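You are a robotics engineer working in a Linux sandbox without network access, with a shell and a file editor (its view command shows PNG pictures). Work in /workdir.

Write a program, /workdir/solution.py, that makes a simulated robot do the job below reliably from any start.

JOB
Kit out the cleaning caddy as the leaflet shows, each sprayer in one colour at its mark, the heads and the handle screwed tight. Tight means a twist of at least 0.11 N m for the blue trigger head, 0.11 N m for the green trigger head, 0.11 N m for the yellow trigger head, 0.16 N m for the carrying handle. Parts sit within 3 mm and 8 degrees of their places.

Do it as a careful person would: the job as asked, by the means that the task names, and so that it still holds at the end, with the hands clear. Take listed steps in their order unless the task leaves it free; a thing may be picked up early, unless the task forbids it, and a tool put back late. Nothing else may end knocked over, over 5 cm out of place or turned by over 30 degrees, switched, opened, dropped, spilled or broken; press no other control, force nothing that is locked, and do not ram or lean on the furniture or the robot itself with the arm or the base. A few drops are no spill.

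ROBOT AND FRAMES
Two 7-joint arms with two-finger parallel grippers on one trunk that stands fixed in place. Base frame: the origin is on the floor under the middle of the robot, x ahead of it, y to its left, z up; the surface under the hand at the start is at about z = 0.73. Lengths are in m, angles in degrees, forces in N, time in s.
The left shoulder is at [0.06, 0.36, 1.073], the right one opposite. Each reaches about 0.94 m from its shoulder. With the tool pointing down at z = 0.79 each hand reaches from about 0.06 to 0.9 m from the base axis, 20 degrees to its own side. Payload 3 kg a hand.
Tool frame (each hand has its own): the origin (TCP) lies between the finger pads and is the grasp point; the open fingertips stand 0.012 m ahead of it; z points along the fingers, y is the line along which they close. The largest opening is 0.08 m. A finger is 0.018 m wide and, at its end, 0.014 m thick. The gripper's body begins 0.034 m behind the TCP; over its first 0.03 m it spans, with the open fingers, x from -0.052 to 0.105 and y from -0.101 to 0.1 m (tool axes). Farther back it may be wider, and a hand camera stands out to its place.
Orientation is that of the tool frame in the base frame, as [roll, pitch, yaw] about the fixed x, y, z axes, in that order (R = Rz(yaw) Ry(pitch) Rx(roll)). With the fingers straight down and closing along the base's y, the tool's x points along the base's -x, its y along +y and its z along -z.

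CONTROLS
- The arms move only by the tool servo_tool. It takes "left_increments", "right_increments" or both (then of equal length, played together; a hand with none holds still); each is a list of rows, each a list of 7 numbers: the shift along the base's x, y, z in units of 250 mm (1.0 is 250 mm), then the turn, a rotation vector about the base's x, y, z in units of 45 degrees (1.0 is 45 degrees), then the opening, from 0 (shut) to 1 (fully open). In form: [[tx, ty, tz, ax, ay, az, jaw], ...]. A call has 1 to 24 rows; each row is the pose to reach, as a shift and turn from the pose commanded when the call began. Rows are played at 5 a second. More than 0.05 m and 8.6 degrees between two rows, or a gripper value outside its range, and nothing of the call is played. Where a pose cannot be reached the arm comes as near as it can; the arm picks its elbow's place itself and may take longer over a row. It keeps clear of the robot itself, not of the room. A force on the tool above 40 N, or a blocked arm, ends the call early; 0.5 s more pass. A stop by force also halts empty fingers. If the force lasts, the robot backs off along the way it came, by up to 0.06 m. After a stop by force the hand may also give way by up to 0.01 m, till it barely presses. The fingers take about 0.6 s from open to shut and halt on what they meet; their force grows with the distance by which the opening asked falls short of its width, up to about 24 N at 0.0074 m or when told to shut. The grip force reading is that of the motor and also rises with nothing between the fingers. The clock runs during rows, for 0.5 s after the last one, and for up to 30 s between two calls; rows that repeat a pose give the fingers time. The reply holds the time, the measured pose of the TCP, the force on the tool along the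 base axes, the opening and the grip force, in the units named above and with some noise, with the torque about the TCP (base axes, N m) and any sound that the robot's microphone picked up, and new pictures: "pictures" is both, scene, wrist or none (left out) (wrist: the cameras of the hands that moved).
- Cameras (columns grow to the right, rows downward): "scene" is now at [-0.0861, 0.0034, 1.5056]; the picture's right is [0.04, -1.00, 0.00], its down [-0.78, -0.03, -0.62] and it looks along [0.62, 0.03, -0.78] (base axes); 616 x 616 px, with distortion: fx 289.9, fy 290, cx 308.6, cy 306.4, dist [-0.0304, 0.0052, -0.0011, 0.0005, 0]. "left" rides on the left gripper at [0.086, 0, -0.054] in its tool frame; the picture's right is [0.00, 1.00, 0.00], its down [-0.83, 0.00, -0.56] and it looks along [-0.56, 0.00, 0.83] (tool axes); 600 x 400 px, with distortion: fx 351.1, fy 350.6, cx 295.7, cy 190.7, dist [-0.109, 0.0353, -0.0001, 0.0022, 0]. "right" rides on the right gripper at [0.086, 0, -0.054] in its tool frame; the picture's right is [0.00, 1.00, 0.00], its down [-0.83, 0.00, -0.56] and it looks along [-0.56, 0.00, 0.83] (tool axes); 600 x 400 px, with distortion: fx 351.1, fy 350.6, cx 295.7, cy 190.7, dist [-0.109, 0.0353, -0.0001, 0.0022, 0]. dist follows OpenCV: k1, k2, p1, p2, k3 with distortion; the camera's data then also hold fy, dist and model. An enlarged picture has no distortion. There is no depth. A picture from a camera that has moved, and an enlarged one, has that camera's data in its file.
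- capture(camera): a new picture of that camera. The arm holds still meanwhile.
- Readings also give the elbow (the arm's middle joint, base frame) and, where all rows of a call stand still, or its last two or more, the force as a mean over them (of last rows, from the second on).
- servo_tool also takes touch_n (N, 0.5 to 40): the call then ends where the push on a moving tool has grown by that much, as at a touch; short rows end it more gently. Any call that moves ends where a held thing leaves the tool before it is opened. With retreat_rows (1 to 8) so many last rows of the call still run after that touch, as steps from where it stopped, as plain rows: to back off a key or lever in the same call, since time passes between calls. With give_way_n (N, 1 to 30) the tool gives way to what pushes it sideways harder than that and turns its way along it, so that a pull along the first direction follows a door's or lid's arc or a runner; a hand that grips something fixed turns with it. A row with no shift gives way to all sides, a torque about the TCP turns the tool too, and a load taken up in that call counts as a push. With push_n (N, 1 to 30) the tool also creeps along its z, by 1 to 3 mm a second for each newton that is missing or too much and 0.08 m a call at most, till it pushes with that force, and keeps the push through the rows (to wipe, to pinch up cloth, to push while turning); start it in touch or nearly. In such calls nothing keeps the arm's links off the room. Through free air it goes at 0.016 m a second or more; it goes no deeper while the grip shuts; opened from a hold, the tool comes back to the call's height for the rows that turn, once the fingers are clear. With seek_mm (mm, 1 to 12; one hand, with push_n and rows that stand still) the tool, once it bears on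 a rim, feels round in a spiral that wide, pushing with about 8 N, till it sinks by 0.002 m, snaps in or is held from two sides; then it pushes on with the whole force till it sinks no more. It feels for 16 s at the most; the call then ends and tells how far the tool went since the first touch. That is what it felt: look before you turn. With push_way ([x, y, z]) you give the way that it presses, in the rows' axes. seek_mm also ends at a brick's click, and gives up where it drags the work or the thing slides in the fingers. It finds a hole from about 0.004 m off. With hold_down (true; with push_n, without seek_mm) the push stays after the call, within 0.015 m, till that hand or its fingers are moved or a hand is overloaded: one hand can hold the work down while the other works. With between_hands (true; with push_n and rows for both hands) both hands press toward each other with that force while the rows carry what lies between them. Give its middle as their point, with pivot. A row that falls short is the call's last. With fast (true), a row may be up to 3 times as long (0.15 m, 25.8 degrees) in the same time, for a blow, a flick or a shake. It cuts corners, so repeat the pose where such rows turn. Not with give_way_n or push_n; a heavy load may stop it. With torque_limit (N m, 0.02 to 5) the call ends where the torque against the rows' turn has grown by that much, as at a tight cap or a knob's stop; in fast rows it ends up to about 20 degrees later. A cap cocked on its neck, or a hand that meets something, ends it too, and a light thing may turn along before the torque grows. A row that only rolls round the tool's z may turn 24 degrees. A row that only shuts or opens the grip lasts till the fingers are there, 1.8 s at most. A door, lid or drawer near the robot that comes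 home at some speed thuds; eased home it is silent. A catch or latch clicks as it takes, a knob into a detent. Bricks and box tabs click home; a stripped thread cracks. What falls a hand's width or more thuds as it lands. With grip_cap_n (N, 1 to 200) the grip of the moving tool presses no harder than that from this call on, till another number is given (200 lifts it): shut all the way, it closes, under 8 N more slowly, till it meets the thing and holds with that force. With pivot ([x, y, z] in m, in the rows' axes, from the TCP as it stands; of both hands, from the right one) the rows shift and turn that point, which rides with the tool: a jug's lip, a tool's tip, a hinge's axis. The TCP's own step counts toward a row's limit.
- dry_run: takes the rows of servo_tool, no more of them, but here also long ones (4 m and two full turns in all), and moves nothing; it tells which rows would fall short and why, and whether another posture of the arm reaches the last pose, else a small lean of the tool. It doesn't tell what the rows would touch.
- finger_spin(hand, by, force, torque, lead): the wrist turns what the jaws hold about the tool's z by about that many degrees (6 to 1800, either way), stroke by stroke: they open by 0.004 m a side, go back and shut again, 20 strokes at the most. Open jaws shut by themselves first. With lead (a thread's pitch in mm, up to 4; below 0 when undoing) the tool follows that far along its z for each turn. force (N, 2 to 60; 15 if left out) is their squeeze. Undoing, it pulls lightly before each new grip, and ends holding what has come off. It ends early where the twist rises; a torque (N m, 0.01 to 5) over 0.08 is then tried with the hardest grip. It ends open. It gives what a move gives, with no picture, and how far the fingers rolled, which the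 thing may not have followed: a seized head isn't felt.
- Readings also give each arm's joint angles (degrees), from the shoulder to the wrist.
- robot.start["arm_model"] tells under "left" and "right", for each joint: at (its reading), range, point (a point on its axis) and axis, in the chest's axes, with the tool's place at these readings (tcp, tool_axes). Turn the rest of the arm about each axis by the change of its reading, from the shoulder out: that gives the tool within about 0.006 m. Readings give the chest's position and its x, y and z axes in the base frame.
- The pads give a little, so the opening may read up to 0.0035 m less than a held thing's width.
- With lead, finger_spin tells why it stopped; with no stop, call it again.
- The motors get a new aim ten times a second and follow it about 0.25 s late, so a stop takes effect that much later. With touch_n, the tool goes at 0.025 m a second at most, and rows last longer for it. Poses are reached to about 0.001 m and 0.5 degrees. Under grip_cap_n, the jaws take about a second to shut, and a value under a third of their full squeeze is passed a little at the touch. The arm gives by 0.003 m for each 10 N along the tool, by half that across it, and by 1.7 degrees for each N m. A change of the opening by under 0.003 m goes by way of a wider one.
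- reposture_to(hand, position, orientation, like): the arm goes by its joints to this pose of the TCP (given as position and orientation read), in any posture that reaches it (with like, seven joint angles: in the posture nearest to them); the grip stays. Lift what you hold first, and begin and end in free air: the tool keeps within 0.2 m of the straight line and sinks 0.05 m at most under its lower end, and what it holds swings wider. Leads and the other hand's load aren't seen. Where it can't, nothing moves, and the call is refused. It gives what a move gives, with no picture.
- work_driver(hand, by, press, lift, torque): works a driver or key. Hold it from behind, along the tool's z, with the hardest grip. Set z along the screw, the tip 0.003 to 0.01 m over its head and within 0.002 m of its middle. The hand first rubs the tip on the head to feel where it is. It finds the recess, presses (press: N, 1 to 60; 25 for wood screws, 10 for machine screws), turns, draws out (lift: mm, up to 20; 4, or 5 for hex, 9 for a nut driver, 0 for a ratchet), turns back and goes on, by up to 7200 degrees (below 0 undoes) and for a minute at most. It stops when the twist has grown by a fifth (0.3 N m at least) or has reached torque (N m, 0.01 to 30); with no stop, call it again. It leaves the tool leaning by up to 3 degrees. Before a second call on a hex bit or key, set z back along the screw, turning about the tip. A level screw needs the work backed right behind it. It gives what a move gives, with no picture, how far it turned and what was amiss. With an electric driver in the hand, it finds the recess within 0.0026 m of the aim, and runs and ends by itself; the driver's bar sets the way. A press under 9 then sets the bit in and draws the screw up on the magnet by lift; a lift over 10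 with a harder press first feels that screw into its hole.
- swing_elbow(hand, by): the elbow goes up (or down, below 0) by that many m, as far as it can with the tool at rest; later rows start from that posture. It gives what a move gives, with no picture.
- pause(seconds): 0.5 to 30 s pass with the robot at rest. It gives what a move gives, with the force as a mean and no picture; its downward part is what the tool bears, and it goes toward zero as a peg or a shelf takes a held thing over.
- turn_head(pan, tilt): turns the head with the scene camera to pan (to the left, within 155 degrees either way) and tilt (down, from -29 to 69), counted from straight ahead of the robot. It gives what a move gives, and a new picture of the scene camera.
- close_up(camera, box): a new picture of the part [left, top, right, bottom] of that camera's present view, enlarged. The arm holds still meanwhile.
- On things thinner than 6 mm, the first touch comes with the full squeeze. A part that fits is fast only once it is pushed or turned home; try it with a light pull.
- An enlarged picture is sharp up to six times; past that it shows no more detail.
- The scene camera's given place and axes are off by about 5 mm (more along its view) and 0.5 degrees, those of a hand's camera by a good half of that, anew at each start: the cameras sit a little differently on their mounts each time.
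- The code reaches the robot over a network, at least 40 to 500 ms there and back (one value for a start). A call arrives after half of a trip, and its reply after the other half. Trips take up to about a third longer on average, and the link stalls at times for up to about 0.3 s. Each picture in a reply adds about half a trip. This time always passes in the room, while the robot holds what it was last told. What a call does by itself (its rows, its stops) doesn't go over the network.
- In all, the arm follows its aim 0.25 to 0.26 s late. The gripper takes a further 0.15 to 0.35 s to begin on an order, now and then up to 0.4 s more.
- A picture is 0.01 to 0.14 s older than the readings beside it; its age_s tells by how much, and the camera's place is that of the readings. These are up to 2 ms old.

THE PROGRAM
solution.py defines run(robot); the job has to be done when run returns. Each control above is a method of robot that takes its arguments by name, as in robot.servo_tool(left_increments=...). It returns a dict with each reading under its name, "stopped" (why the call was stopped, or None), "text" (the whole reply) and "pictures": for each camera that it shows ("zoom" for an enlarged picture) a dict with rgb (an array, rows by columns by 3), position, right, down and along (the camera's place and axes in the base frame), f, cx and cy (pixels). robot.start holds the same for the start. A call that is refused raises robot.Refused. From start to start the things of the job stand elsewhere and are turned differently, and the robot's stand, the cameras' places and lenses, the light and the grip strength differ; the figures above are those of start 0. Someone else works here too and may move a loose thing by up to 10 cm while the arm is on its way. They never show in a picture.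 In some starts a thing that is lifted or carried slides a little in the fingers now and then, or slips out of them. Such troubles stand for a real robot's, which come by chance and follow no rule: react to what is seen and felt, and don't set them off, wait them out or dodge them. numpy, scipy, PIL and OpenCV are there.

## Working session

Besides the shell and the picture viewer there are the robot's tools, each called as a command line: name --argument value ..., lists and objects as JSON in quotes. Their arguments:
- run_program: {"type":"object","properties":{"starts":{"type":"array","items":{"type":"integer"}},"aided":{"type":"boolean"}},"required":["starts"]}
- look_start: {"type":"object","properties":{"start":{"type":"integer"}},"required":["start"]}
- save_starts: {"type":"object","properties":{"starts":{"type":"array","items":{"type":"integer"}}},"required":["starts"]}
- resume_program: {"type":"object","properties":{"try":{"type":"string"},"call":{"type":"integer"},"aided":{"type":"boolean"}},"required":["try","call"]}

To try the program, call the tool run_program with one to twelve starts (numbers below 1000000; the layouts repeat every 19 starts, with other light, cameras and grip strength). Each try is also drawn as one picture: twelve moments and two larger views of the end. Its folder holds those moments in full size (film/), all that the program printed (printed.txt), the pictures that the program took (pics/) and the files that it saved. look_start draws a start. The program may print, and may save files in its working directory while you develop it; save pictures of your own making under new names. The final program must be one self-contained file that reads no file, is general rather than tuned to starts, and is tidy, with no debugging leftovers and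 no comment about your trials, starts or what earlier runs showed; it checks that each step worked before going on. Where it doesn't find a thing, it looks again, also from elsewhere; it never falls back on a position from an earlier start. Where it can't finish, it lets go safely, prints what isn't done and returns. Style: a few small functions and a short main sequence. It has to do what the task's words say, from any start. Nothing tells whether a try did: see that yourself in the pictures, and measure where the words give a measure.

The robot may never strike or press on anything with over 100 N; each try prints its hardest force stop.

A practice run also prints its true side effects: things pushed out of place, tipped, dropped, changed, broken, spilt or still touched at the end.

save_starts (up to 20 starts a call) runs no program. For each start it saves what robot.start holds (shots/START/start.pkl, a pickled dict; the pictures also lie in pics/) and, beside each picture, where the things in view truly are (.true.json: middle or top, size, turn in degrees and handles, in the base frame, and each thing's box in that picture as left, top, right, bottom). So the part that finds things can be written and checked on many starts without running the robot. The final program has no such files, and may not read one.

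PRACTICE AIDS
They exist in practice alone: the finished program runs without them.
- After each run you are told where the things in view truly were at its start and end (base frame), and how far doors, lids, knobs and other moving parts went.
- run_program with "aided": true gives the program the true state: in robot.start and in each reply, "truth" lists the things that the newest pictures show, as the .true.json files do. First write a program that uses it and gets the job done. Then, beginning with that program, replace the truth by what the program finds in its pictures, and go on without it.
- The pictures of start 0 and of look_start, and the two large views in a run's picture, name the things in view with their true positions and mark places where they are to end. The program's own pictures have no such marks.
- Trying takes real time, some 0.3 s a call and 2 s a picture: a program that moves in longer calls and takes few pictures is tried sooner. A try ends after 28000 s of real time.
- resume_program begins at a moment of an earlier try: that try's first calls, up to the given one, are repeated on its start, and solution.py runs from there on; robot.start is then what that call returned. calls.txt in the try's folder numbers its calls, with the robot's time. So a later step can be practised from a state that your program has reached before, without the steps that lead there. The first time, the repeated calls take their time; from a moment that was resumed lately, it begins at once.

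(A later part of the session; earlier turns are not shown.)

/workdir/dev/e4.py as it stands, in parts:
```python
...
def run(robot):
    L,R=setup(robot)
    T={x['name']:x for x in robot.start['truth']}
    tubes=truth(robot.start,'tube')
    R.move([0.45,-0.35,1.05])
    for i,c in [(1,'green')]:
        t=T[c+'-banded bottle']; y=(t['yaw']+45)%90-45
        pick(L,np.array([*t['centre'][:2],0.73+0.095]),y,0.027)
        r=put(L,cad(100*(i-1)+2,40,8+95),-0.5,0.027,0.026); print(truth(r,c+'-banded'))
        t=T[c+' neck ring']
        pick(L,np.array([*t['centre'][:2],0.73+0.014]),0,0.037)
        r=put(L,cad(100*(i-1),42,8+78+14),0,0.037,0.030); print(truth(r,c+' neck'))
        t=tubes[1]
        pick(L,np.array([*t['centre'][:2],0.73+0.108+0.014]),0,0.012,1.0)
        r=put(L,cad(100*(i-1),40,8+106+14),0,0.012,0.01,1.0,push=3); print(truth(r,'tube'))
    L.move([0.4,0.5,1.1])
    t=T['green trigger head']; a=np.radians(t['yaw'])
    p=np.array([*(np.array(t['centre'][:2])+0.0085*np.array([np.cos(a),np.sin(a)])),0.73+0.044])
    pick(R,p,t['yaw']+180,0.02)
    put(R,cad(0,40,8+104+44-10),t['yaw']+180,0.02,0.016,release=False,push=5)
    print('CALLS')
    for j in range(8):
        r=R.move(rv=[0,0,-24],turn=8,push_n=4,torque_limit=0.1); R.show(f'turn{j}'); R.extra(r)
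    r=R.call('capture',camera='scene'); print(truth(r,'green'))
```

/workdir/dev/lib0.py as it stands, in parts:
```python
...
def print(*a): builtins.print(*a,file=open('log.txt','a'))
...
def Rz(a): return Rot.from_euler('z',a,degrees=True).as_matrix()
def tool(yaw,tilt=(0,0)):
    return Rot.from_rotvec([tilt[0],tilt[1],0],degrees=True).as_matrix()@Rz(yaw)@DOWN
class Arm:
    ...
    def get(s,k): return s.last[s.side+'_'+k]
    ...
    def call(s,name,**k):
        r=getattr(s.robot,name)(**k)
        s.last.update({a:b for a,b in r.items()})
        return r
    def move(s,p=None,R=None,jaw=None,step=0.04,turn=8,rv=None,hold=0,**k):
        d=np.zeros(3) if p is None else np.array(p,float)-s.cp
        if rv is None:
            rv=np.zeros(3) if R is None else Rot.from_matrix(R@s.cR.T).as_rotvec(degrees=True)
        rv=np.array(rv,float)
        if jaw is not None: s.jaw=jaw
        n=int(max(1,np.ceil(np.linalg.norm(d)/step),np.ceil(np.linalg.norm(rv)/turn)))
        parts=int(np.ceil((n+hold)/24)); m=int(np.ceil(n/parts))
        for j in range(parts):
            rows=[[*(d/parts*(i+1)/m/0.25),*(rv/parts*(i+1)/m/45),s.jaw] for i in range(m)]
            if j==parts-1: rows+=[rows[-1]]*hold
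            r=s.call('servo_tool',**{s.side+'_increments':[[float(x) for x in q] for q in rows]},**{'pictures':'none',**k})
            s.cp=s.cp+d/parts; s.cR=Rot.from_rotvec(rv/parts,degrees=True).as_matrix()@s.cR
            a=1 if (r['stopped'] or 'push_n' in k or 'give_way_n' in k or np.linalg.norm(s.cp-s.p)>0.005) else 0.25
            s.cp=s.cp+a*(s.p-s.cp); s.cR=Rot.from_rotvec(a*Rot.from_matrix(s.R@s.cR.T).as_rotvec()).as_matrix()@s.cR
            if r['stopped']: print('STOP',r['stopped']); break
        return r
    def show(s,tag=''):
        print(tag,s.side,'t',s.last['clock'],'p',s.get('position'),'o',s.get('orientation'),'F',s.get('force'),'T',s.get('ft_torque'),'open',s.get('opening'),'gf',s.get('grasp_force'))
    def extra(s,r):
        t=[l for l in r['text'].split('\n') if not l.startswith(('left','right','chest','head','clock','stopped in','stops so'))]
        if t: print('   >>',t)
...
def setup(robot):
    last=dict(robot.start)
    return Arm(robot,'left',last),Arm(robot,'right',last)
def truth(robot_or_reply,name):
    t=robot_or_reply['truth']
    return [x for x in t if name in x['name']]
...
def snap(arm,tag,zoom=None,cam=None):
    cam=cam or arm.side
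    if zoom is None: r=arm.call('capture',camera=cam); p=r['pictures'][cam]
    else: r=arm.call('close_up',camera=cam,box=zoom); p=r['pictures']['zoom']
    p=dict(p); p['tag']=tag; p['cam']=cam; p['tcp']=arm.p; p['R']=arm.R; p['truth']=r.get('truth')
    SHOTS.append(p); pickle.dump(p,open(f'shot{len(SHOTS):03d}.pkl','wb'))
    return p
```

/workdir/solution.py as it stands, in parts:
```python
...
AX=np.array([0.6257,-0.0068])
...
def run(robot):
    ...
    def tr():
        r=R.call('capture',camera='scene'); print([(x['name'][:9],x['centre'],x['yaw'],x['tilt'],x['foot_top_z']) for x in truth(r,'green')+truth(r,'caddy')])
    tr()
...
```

View /workdir/dev/a.png

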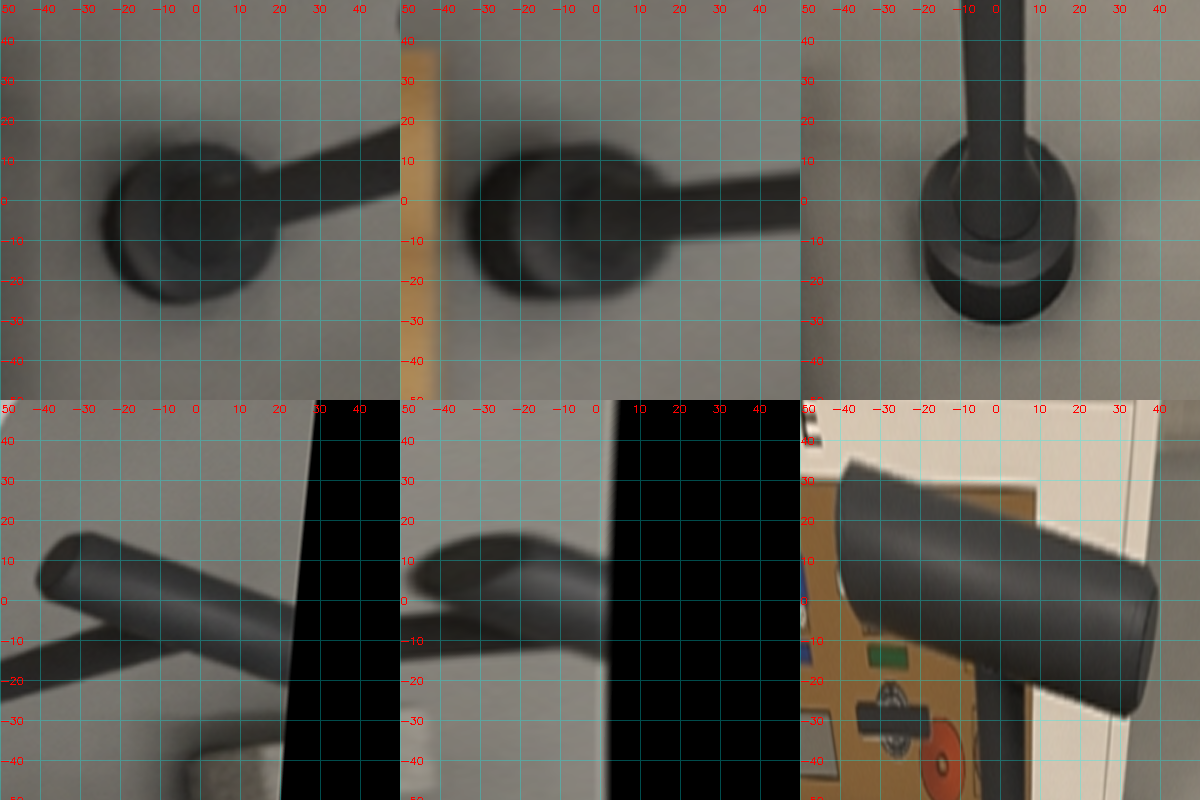

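```bash
cd /workdir; cat > dev/e6.py <<'E'
CAD=np.array([0.5849,-0.0069,0.73]); CYAW=-90.5
def cad(x,y,z): return CAD+Rz(CYAW)@np.array([x,y,z])/1000
def play(A,poses,**k):
    rows=[[*((np.array(p)-A.cp)/0.25),*(np.array(rv)/45),j] for p,rv,j in poses]
    r=A.call('servo_tool',**{A.side+'_increments':[[float(x) for x in q] for q in rows]},pictures='none',**k)
    A.cp=np.array(poses[-1][0]); A.cR=Rot.from_rotvec(poses[-1][1],degrees=True).as_matrix()@A.cR; A.jaw=poses[-1][2]
    if r['stopped']: A.cp=A.p; A.cR=A.R; print(r['stopped'])
    if 'push_n' in k: A.cp[2]=A.p[2]-0.0003*A.get('force')[2]
    return r
def yawof(R): return np.degrees(np.arctan2(-R[1,0],-R[0,0]))
def pick(A,p,yaw,w,up=0.97,tag=''):
    Rt=tool(yaw)
    A.move([p[0],p[1],up],Rt,jaw=min(1,(w+0.025)/0.08))
    A.move(p+[0,0,0.02],Rt); A.move(p,Rt,step=0.01);A.show('at')
    r=A.move(jaw=0); A.show('grip'); A.extra(r)
    snap(A,'grip'+tag)
    r=A.move([p[0],p[1],up]); A.show('up'); A.extra(r)
def put(A,p,yaw,w,above=0.03,up=0.97,release=True,tag='',push=8):
    Rt=tool(yaw)
    r=A.move([p[0],p[1],up],Rt); A.extra(r)
    A.move(p+[0,0,above],Rt); A.show('above'); snap(A,'above'+tag)
    r=A.move(p-[0,0,0.002],Rt,step=0.005,touch_n=4); A.show('down'); print('   dz mm',(A.p-p)*1000)
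    if A.p[2]-p[2]>push/1000:
        r=A.move(hold=1,push_n=6,seek_mm=4); A.show('seek'); A.extra(r); print('   dz mm',(A.p-p)*1000)
    if not release: return
    A.move(jaw=min(1,(w+0.018)/0.08)); A.show('open')
    A.move([p[0],p[1],up])
def screw(R,AX,name,lift,lim):
    for k in range(16):
        r=play(R,[([*AX,R.cp[2]],[0,0,-12*(i+1)],0) for i in range(15)],push_n=4,torque_limit=lim); R.show(f'turn{k}'); R.extra(r)
        z=R.p[2]
        if r['stopped']: break
        j=0.05/0.08
        top=[*AX,z+lift]
        r=play(R,[(R.cp,[0,0,0],j),(top,[0,0,0],j)]+[(top,[0,0,22.5*(i+1)],j) for i in range(8)])
        r=R.move([*AX,z],tool(yawof(R.cR)),step=0.01,touch_n=5)
        if r['stopped']: raise SystemExit
        R.move(jaw=0); R.show('regrip')
    for j in range(6):
        r=R.move(rv=[0,0,-2],hold=2); R.show(f'fine{j}'); R.extra(r)
        if R.get('ft_torque')[2]>0.3: break
    R.move(jaw=0.6); R.move(R.cp+[0,0,0.05])
    r=R.call('capture',camera='scene'); print([(x['name'],x['centre'],x['yaw'],x['tilt'],x['foot_top_z'],x['size']) for x in truth(r,name)+truth(r,'caddy')+truth(r,'handle')])
def run(robot):
    L,R=setup(robot)
    T={x['name']:x for x in robot.start['truth']}
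    tubes=truth(robot.start,'tube')
    R.move([0.45,-0.35,1.05])
    c='yellow'; t=T[c+'-banded bottle']; y=(t['yaw']+45)%90-45
    pick(L,np.array([*t['centre'][:2],0.73+0.095]),y,0.027)
    put(L,cad(100,40,8+95),-0.5,0.027,0.03,push=3)
    t=tubes[2]
    pick(L,np.array([*t['centre'][:2],0.73+0.108+0.014]),0,0.012,1.0)
    put(L,cad(100,40,8+106+14),0,0.012,0.01,1.0,push=3)
    L.move([0.45,0.2,1.0],tool(-90))
    t=T['yellow trigger head']; a=np.radians(t['yaw'])
    p=np.array([*(np.array(t['centre'][:2])+0.0085*np.array([np.cos(a),np.sin(a)])),0.73+0.044])
    pick(R,p,t['yaw']+180,0.02)
    R.move(rv=[0,0,90]); 
    put(R,cad(100,40,8+104+44-9),t['yaw']+270,0.02,0.02,release=False,push=4)
    screw(R,cad(100,40,0)[:2],'yellow',0.028,0.12)
    R.move(R.cp+[0,0,0.08]); R.move(R=tool(60))
    pick(R,np.array([0.625,-0.2175,0.878]),70.5,0.018,1.06)
    R.move(rv=[0,0,60])
    put(R,cad(0,-25,30+148+5),130,0.018,0.02,1.06,release=False,push=5)
    screw(R,cad(0,-25,0)[:2],'handle',0.028,0.12)
E
cat dev/lib0.py dev/e6.py > solution.py
```

```text
(no output)
```

run_program --starts '[0]' --aided true

```text
start 0: the program ran to its end; ended at 384 s after 162 calls; force stops 2, the hardest at 46 N; side effects: none; picture: runs/010_start0/film.png
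truly, at the start (base frame, m): cleaning caddy middle [0.585, -0.007, 0.751], turned -90.0 degrees; blue-banded bottle middle [0.698, 0.273, 0.782], turned -62.0 degrees; blue neck ring middle [0.463, 0.136, 0.734], turned 170.0 degrees; dip tube middle [0.558, 0.411, 0.797], turned -87.0 degrees; green-banded bottle middle [0.445, 0.044, 0.782], turned -3.0 degrees; green neck ring middle [0.433, 0.343, 0.734], turned 123.0 degrees; dip tube middle [0.561, 0.361, 0.797], turned -87.0 degrees; yellow-banded bottle middle [0.534, 0.205, 0.782], turned -99.0 degrees; yellow neck ring middle [0.375, 0.011, 0.734], turned 55.0 degrees; dip tube middle [0.563, 0.311, 0.797], turned -87.0 degrees; pumice block middle [0.596, -0.364, 0.748], turned 96.0 degrees; round scrubbing brush middle [0.727, -0.06, 0.76], turned 53.0 degrees; small orange funnel middle [0.44, -0.086, 0.759], turned -18.0 degrees; blue trigger head middle [0.441, -0.269, 0.756], turned -82.0 degrees; green trigger head middle [0.524, -0.42, 0.756], turned -71.0 degrees; yellow trigger head middle [0.527, -0.291, 0.756], turned -58.0 degrees
truly, at the end (base frame, m): cleaning caddy middle [0.585, -0.007, 0.751], turned -91.0 degrees; blue-banded bottle middle [0.698, 0.273, 0.782], turned -62.0 degrees; blue neck ring middle [0.463, 0.136, 0.734], turned 170.0 degrees; dip tube middle [0.558, 0.411, 0.797], turned -87.0 degrees; green-banded bottle middle [0.445, 0.044, 0.782], turned -3.0 degrees; green neck ring middle [0.433, 0.343, 0.734], turned 123.0 degrees; dip tube middle [0.56, 0.361, 0.797], turned -87.0 degrees; yellow-banded bottle middle [0.624, -0.107, 0.79], turned -92.0 degrees; yellow neck ring middle [0.375, 0.011, 0.734], turned 55.0 degrees; dip tube middle [0.624, -0.106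, 0.803], turned -22.0 degrees; pumice block middle [0.596, -0.364, 0.748], turned 96.0 degrees; round scrubbing brush middle [0.727, -0.06, 0.76], turned 53.0 degrees; small orange funnel middle [0.44, -0.086, 0.759], turned -18.0 degrees; blue trigger head middle [0.441, -0.269, 0.756], turned -82.0 degrees; green trigger head middle [0.524, -0.42, 0.756], turned -71.0 degrees; yellow trigger head middle [0.527, -0.291, 0.756], turned -58.0 degrees
```

```bash
cd /workdir; d=$(ls -d runs/* | tail -1); echo $d; cat $d/log.txt | cut -c1-520 | sed 's/ right t / /;s/ left t / /'
```

```text
runs/010_start0
at 6.4 p [0.5351, 0.2052, 0.8252] o [179.9, -0.2, 171.2] F [0.7, -0.8, 0.3] T [0.03, 0.0, 0.03] open 0.0521 gf 0.1
grip 8.5 p [0.5351, 0.2053, 0.8255] o [179.8, 0.1, 171.2] F [0.2, 0.4, -0.6] T [-0.01, 0.02, 0.0] open 0.026 gf 23.9
up 10.5 p [0.5346, 0.2052, 0.9685] o [179.8, 0.1, 171.2] F [-0.2, -0.1, -1.5] T [-0.04, 0.02, 0.04] open 0.026 gf 23.8
above 14.6 p [0.6217, -0.1074, 0.8644] o [-179.8, 0.2, 179.2] F [0.2, -0.8, 0.0] T [0.01, -0.02, 0.03] open 0.026 gf 24.0
STOP stopped in row 5 (left hand): the force on the tool changed by as much as was asked; the commanded pose now lies on the row's line, as far along as the tool got
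down 16.8 p [0.6239, -0.1074, 0.8503] o [-179.8, 0.4, 179.4] F [2.1, 0.5, -0.3] T [-0.04, -0.19, 0.06] open 0.026 gf 23.8
   dz mm [-0.12582337 -0.15474627 17.3       ]
seek 34.2 p [0.6205, -0.1073, 0.8506] o [-178.9, 0.2, 178.5] F [0.0, 1.7, 6.0] T [-0.54, -0.03, 0.1] open 0.026 gf 23.7
   >> ['the left tool went since the first touch: [-0.0035, 0.0001, 0.0002]']
   dz mm [-3.52582337 -0.05474627 17.6       ]
open 36.1 p [0.6203, -0.1075, 0.8506] o [-178.9, 0.2, 178.5] F [0.6, 0.2, -0.1] T [0.0, 0.01, 0.01] open 0.0446 gf 0.2
at 43.2 p [0.5631, 0.3097, 0.8503] o [179.6, -0.4, -179.9] F [-0.9, -0.2, -0.6] T [0.03, 0.0, -0.02] open 0.037 gf 0.0
grip 44.6 p [0.5631, 0.3099, 0.8508] o [179.6, -0.3, -179.9] F [0.5, 1.3, 1.9] T [0.0, 0.0, 0.02] open 0.0111 gf 24.2
up 46.7 p [0.5623, 0.3128, 0.9963] o [179.6, -0.4, -179.8] F [0.3, 0.3, -0.5] T [-0.03, 0.04, -0.01] open 0.0111 gf 24.2
above 52.2 p [0.6203, -0.1077, 0.8694] o [-179.8, -0.1, -179.8] F [0.5, -0.1, 0.3] T [-0.01, -0.01, -0.03] open 0.0111 gf 23.6
down 54.8 p [0.6218, -0.1091, 0.8585] o [-179.7, -0.2, -179.8] F [0.2, 0.3, -0.2] T [0.0, -0.03, 0.02] open 0.0111 gf 23.5
   dz mm [-2.22582337 -1.85474627  0.5       ]
open 56.1 p [0.6216, -0.1092, 0.8582] o [179.7, -0.2, -179.8] F [0.3, 0.8, 0.1] T [-0.02, 0.02, 0.01] open 0.0298 gf 0.0
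STOP stopped in row 5 (right hand): the force on the tool passed its limit at 40 N (the readings are from after the stop); the commanded pose is now the measured one
STOP stopped in row 5 (right hand): the force on the tool passed its limit at 46 N (the readings are from after the stop); the commanded pose is now the measured one
at 68.5 p [0.5408, -0.2983, 0.839] o [-172.6, -1.1, -58.6] F [0.0, 0.5, 0.3] T [0.0, 0.01, 0.01] open 0.0449 gf 0.0
grip 70.6 p [0.5403, -0.2987, 0.8396] o [-173.1, -1.2, -58.6] F [-0.5, 0.0, 1.1] T [0.07, -0.07, -0.04] open 0.0002 gf 17.9
up 72.6 p [0.5304, -0.2983, 0.9701] o [-173.3, -1.2, -58.6] F [-1.1, 0.0, -1.1] T [0.02, 0.01, -0.04] open 0.0002 gf 18.4
above 79.2 p [0.6244, -0.1078, 0.8972] o [179.7, 0.2, 32.0] F [-0.8, -0.1, 0.2] T [-0.03, -0.06, 0.01] open 0.0002 gf 17.7
down 81.4 p [0.6248, -0.1076, 0.875] o [179.7, 0.2, 32.0] F [-0.4, -0.5, -0.2] T [0.0, -0.03, -0.01] open 0.0002 gf 17.5
   dz mm [ 0.77417663 -0.35474627 -2.        ]
turn0 85.2 p [0.6252, -0.1072, 0.8662] o [179.8, 0.2, -148.3] F [0.1, -0.2, 5.2] T [0.01, 0.04, -0.02] open 0.0002 gf 17.9
regrip 92.3 p [0.6242, -0.1075, 0.8663] o [179.9, -0.2, 32.1] F [0.0, -0.1, 1.0] T [-0.01, -0.03, 0.03] open 0.0002 gf 18.1
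turn1 96.1 p [0.6243, -0.1077, 0.8665] o [179.7, 0.3, -148.2] F [1.1, 0.1, 4.2] T [0.0, 0.0, 0.0] open 0.0002 gf 18.2
regrip 103.0 p [0.6242, -0.1059, 0.8665] o [179.8, 0.0, 32.0] F [-0.3, 0.6, 0.5] T [-0.01, -0.03, 0.01] open 0.0001 gf 17.6
turn2 106.7 p [0.6239, -0.1067, 0.8661] o [179.9, 0.2, -148.5] F [-0.2, 1.7, 3.5] T [-0.03, 0.01, -0.06] open 0.0001 gf 17.8
regrip 113.7 p [0.6247, -0.1062, 0.8662] o [180.0, 0.1, 32.2] F [0.1, -0.2, 0.6] T [-0.03, -0.01, 0.0] open 0.0002 gf 19.0
turn3 117.5 p [0.6244, -0.1071, 0.8661] o [179.8, 0.2, -148.4] F [-0.4, -1.8, 5.7] T [-0.03, 0.0, 0.0] open 0.0002 gf 18.5
regrip 124.8 p [0.624, -0.1075, 0.8664] o [-180.0, 0.0, 32.0] F [0.0, 0.0, 1.5] T [0.05, 0.0, -0.01] open 0.0 gf 16.8
turn4 128.6 p [0.6245, -0.1078, 0.8664] o [-179.9, 0.4, -148.5] F [0.5, -1.4, 5.5] T [0.01, 0.04, -0.02] open 0.0 gf 17.3
regrip 136.0 p [0.6237, -0.108, 0.866] o [179.9, -0.1, 32.1] F [-0.8, -0.5, 2.8] T [0.0, -0.02, -0.01] open 0.0001 gf 19.1
turn5 139.7 p [0.6245, -0.1073, 0.8661] o [-179.7, 0.1, -148.5] F [-0.3, -1.2, 5.2] T [-0.05, 0.03, -0.01] open 0.0001 gf 19.4
regrip 146.8 p [0.6246, -0.1078, 0.866] o [-179.8, -0.2, 32.0] F [-0.6, -0.3, 0.4] T [0.0, -0.01, 0.02] open 0.0001 gf 16.9
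turn6 150.6 p [0.6246, -0.1079, 0.8659] o [-179.8, 0.3, -148.3] F [0.0, 0.9, 6.0] T [-0.03, -0.04, 0.0] open 0.0001 gf 17.5
regrip 157.7 p [0.6238, -0.1064, 0.8667] o [-179.9, 0.1, 31.9] F [0.2, 0.1, -0.3] T [0.02, 0.0, 0.02] open 0.0 gf 17.1
turn7 161.5 p [0.6251, -0.1076, 0.8664] o [-179.9, 0.5, -148.2] F [1.5, 0.5, 4.1] T [-0.02, -0.03, 0.03] open 0.0 gf 17.5
regrip 168.8 p [0.6242, -0.1079, 0.8661] o [179.9, 0.2, 32.2] F [0.0, -0.7, 1.4] T [0.01, 0.01, 0.0] open 0.0002 gf 17.6
turn8 172.5 p [0.6246, -0.108, 0.8661] o [179.8, 0.1, -148.2] F [0.5, 0.9, 3.6] T [-0.01, 0.02, 0.05] open 0.0002 gf 17.3
regrip 179.6 p [0.6245, -0.1073, 0.866] o [179.9, 0.1, 32.0] F [-0.3, -1.1, 2.3] T [0.01, 0.0, 0.01] open 0.0 gf 16.5
turn9 183.4 p [0.6243, -0.1078, 0.8662] o [-179.9, 0.3, -148.1] F [0.4, 0.4, 2.5] T [0.0, -0.03, -0.02] open 0.0 gf 17.0
regrip 190.2 p [0.6233, -0.1075, 0.8651] o [179.7, -0.1, 32.1] F [0.1, -0.4, 0.2] T [-0.01, -0.01, 0.0] open 0.0107 gf 24.1
turn10 194.0 p [0.6231, -0.1074, 0.8636] o [-180.0, 0.2, -148.2] F [-0.4, -0.5, 3.0] T [-0.01, -0.05, 0.01] open 0.0107 gf 24.6
regrip 201.2 p [0.624, -0.1068, 0.8638] o [-179.9, 0.2, 32.0] F [0.3, 0.5, -0.1] T [0.0, -0.02, 0.03] open 0.0105 gf 24.4
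turn11 205.0 p [0.6234, -0.1076, 0.8637] o [-180.0, 0.3, -148.4] F [-0.2, -0.3, 3.1] T [0.04, 0.0, 0.03] open 0.0105 gf 23.7
regrip 211.8 p [0.6237, -0.1074, 0.8633] o [-179.9, -0.2, 32.2] F [0.0, -0.5, 0.2] T [-0.01, 0.03, -0.01] open 0.0104 gf 23.8
turn12 215.5 p [0.624, -0.107, 0.863] o [-179.8, 0.1, -148.4] F [-0.1, -0.5, 4.2] T [0.03, -0.01, -0.04] open 0.0104 gf 24.0
regrip 222.8 p [0.623, -0.1073, 0.8629] o [179.9, 0.0, 31.8] F [-0.7, 0.4, -0.7] T [0.0, -0.03, 0.01] open 0.0107 gf 24.0
turn13 226.6 p [0.6239, -0.1071, 0.8626] o [179.9, 0.0, -148.4] F [0.0, 0.0, 2.7] T [0.0, -0.04, 0.02] open 0.0107 gf 24.0
regrip 233.4 p [0.6232, -0.1071, 0.8623] o [179.8, 0.0, 32.0] F [-0.3, -0.3, -0.2] T [0.01, 0.04, -0.01] open 0.0104 gf 24.0
turn14 237.2 p [0.6244, -0.1071, 0.8617] o [-180.0, 0.3, -148.0] F [0.3, -0.3, 5.1] T [-0.01, 0.0, 0.01] open 0.0104 gf 23.4
regrip 244.1 p [0.6235, -0.1078, 0.862] o [-180.0, -0.1, 32.2] F [0.0, -0.2, 0.1] T [-0.01, -0.02, -0.01] open 0.0106 gf 24.0
turn15 247.9 p [0.6244, -0.1069, 0.8614] o [-180.0, 0.0, -148.1] F [-0.9, -0.8, 3.3] T [0.01, 0.0, 0.02] open 0.0106 gf 24.0
regrip 255.0 p [0.6232, -0.1071, 0.8606] o [179.9, 0.0, 31.9] F [-0.6, 0.9, 0.0] T [-0.02, 0.01, 0.0] open 0.0108 gf 24.2
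fine0 256.4 p [0.6239, -0.1073, 0.8606] o [179.9, 0.0, 30.1] F [0.0, 0.1, -0.5] T [0.03, -0.02, 0.04] open 0.0108 gf 24.3
fine1 257.8 p [0.6239, -0.1073, 0.8606] o [179.9, 0.0, 28.1] F [0.1, -0.2, -0.2] T [-0.05, 0.04, 0.01] open 0.0108 gf 24.6
fine2 259.1 p [0.6239, -0.1073, 0.8606] o [179.9, 0.0, 26.1] F [0.3, 0.2, 0.4] T [0.01, -0.04, -0.01] open 0.0108 gf 24.4
fine3 260.6 p [0.6239, -0.1073, 0.8607] o [179.9, 0.0, 24.1] F [-0.4, 0.4, 0.8] T [-0.01, 0.02, 0.03] open 0.0108 gf 24.3
fine4 262.0 p [0.6239, -0.1073, 0.8606] o [179.9, 0.0, 22.1] F [0.9, -0.2, -0.2] T [0.0, -0.01, 0.02] open 0.0108 gf 24.0
fine5 263.4 p [0.6239, -0.1073, 0.8607] o [179.9, 0.0, 20.1] F [0.3, -0.6, -0.5] T [0.03, 0.01, 0.01] open 0.0108 gf 23.7
[('yellow-banded bottle', [0.624, -0.108, 0.79], -92.0, 0, [0.738, 0.842], [0.044, 0.044, 0.104]), ('yellow neck ring', [0.375, 0.011, 0.734], 55.0, 0, [0.73, 0.738], [0.037, 0.037, 0.008]), ('yellow trigger head', [0.527, -0.291, 0.756], -58.0, 0, [0.73, 0.783], [0.069, 0.033, 0.053]), ('cleaning caddy', [0.585, -0.009, 0.751], -91.0, 0, [0.73, 0.772], [0.3, 0.16, 0.042])]
at 278.3 p [0.6248, -0.219, 0.8782] o [-179.8, -0.1, -109.4] F [1.0, 0.3, -0.1] T [0.0, 0.0, -0.03] open 0.0426 gf 0.1
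grip 280.1 p [0.6249, -0.2191, 0.8783] o [-179.9, 0.3, -109.4] F [-0.2, -0.9, 0.9] T [0.02, 0.02, -0.02] open 0.017 gf 24.7
up 282.3 p [0.6275, -0.2184, 1.0593] o [-180.0, 0.2, -109.5] F [-0.4, 0.4, -1.2] T [0.0, 0.01, -0.04] open 0.017 gf 24.9
above 288.4 p [0.5583, -0.0056, 0.9331] o [-179.9, -0.1, -50.1] F [0.1, 0.0, -0.8] T [-0.01, 0.03, -0.02] open 0.017 gf 23.7
STOP stopped in row 5 (right hand): the force on the tool changed by as much as was asked; the commanded pose now lies on the row's line, as far along as the tool got
down 290.9 p [0.559, -0.0066, 0.9132] o [-179.9, 0.0, -50.1] F [-0.2, 0.4, 0.2] T [0.03, -0.01, -0.01] open 0.017 gf 23.7
   dz mm [-0.90095192  0.08183661  0.2       ]
turn0 294.7 p [0.5606, -0.0081, 0.9128] o [-179.8, 0.0, 129.8] F [-1.9, -6.2, 3.0] T [0.12, -0.07, 0.05] open 0.017 gf 24.1
regrip 302.3 p [0.5595, -0.0067, 0.9124] o [179.9, 0.0, -50.2] F [-1.5, -1.6, 0.6] T [-0.03, 0.06, 0.02] open 0.0172 gf 24.1
turn1 306.1 p [0.5602, -0.0077, 0.9116] o [-179.8, 0.0, 130.0] F [0.6, -2.5, 4.0] T [0.01, 0.03, 0.06] open 0.0172 gf 24.1
regrip 313.7 p [0.5592, -0.0063, 0.9105] o [179.8, 0.0, -50.0] F [-1.9, -1.5, 0.7] T [-0.04, 0.03, 0.0] open 0.0172 gf 23.8
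turn2 317.5 p [0.5608, -0.008, 0.9096] o [-179.8, 0.1, 129.8] F [1.2, -4.8, 3.4] T [0.03, 0.01, -0.03] open 0.0171 gf 23.9
regrip 324.6 p [0.5589, -0.0058, 0.9097] o [-180.0, -0.1, -49.9] F [-2.0, -1.3, 0.5] T [-0.05, 0.04, -0.01] open 0.0172 gf 24.2
turn3 328.5 p [0.5611, -0.0082, 0.9092] o [179.9, 0.2, 129.9] F [-0.8, -5.6, 4.1] T [0.04, 0.03, 0.02] open 0.0171 gf 23.6
regrip 335.4 p [0.5588, -0.0047, 0.9079] o [179.9, -0.2, -50.2] F [-2.3, -1.1, 0.9] T [0.0, 0.0, 0.01] open 0.017 gf 23.6
turn4 339.2 p [0.5621, -0.0084, 0.9071] o [179.8, 0.2, 129.5] F [0.4, -7.2, 4.1] T [0.09, 0.05, -0.02] open 0.017 gf 23.3
regrip 346.1 p [0.5595, -0.0057, 0.9058] o [-180.0, 0.2, -50.2] F [-1.5, -0.8, 0.3] T [0.01, 0.0, -0.02] open 0.0168 gf 24.1
turn5 349.9 p [0.5612, -0.0074, 0.9049] o [180.0, 0.3, 129.7] F [0.1, -4.6, 3.8] T [-0.04, 0.03, -0.02] open 0.0168 gf 24.7
regrip 357.0 p [0.5598, -0.006, 0.9031] o [179.9, 0.1, -49.9] F [0.1, 0.0, 0.9] T [0.03, -0.04, -0.01] open 0.0172 gf 23.8
turn6 360.8 p [0.561, -0.0072, 0.9024] o [180.0, 0.2, 129.8] F [1.3, -3.4, 4.2] T [-0.01, 0.06, -0.07] open 0.0172 gf 24.0
regrip 368.3 p [0.5609, -0.0071, 0.9012] o [180.0, 0.1, -49.9] F [0.3, 0.5, 0.4] T [0.0, 0.03, -0.05] open 0.0178 gf 24.0
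stopped in row 15 (right hand): the torque grew by the amount asked; the commanded pose is now the measured one
turn7 372.1 p [0.5597, -0.006, 0.9004] o [180.0, 0.2, 145.8] F [-0.3, 0.7, 0.1] T [-0.04, 0.0, 0.03] open 0.0178 gf 24.0
fine0 373.6 p [0.5597, -0.006, 0.9003] o [179.9, 0.2, 143.9] F [-0.3, 0.2, 0.2] T [0.01, -0.06, 0.13] open 0.0178 gf 23.7
fine1 375.0 p [0.5597, -0.006, 0.9003] o [179.9, 0.2, 141.8] F [0.6, -0.2, 0.7] T [-0.01, -0.03, 0.16] open 0.0178 gf 24.0
fine2 376.4 p [0.5597, -0.006, 0.9003] o [179.9, 0.2, 140.0] F [1.6, 0.6, 0.1] T [0.01, 0.02, 0.25] open 0.0178 gf 23.7
fine3 377.8 p [0.5597, -0.006, 0.9003] o [179.9, 0.2, 137.9] F [0.2, 0.5, -0.1] T [-0.02, 0.03, 0.2] open 0.0178 gf 24.2
fine4 379.2 p [0.5597, -0.006, 0.9003] o [179.9, 0.2, 136.0] F [0.0, 0.1, -0.6] T [-0.01, 0.01, 0.25] open 0.0175 gf 23.4
fine5 380.6 p [0.5597, -0.006, 0.9003] o [179.9, 0.2, 134.1] F [1.4, 2.8, 0.0] T [0.01, -0.03, 0.27] open 0.0175 gf 23.5
[('cleaning caddy', [0.585, -0.007, 0.751], -91.0, 0, [0.73, 0.772], [0.3, 0.16, 0.042])]
```

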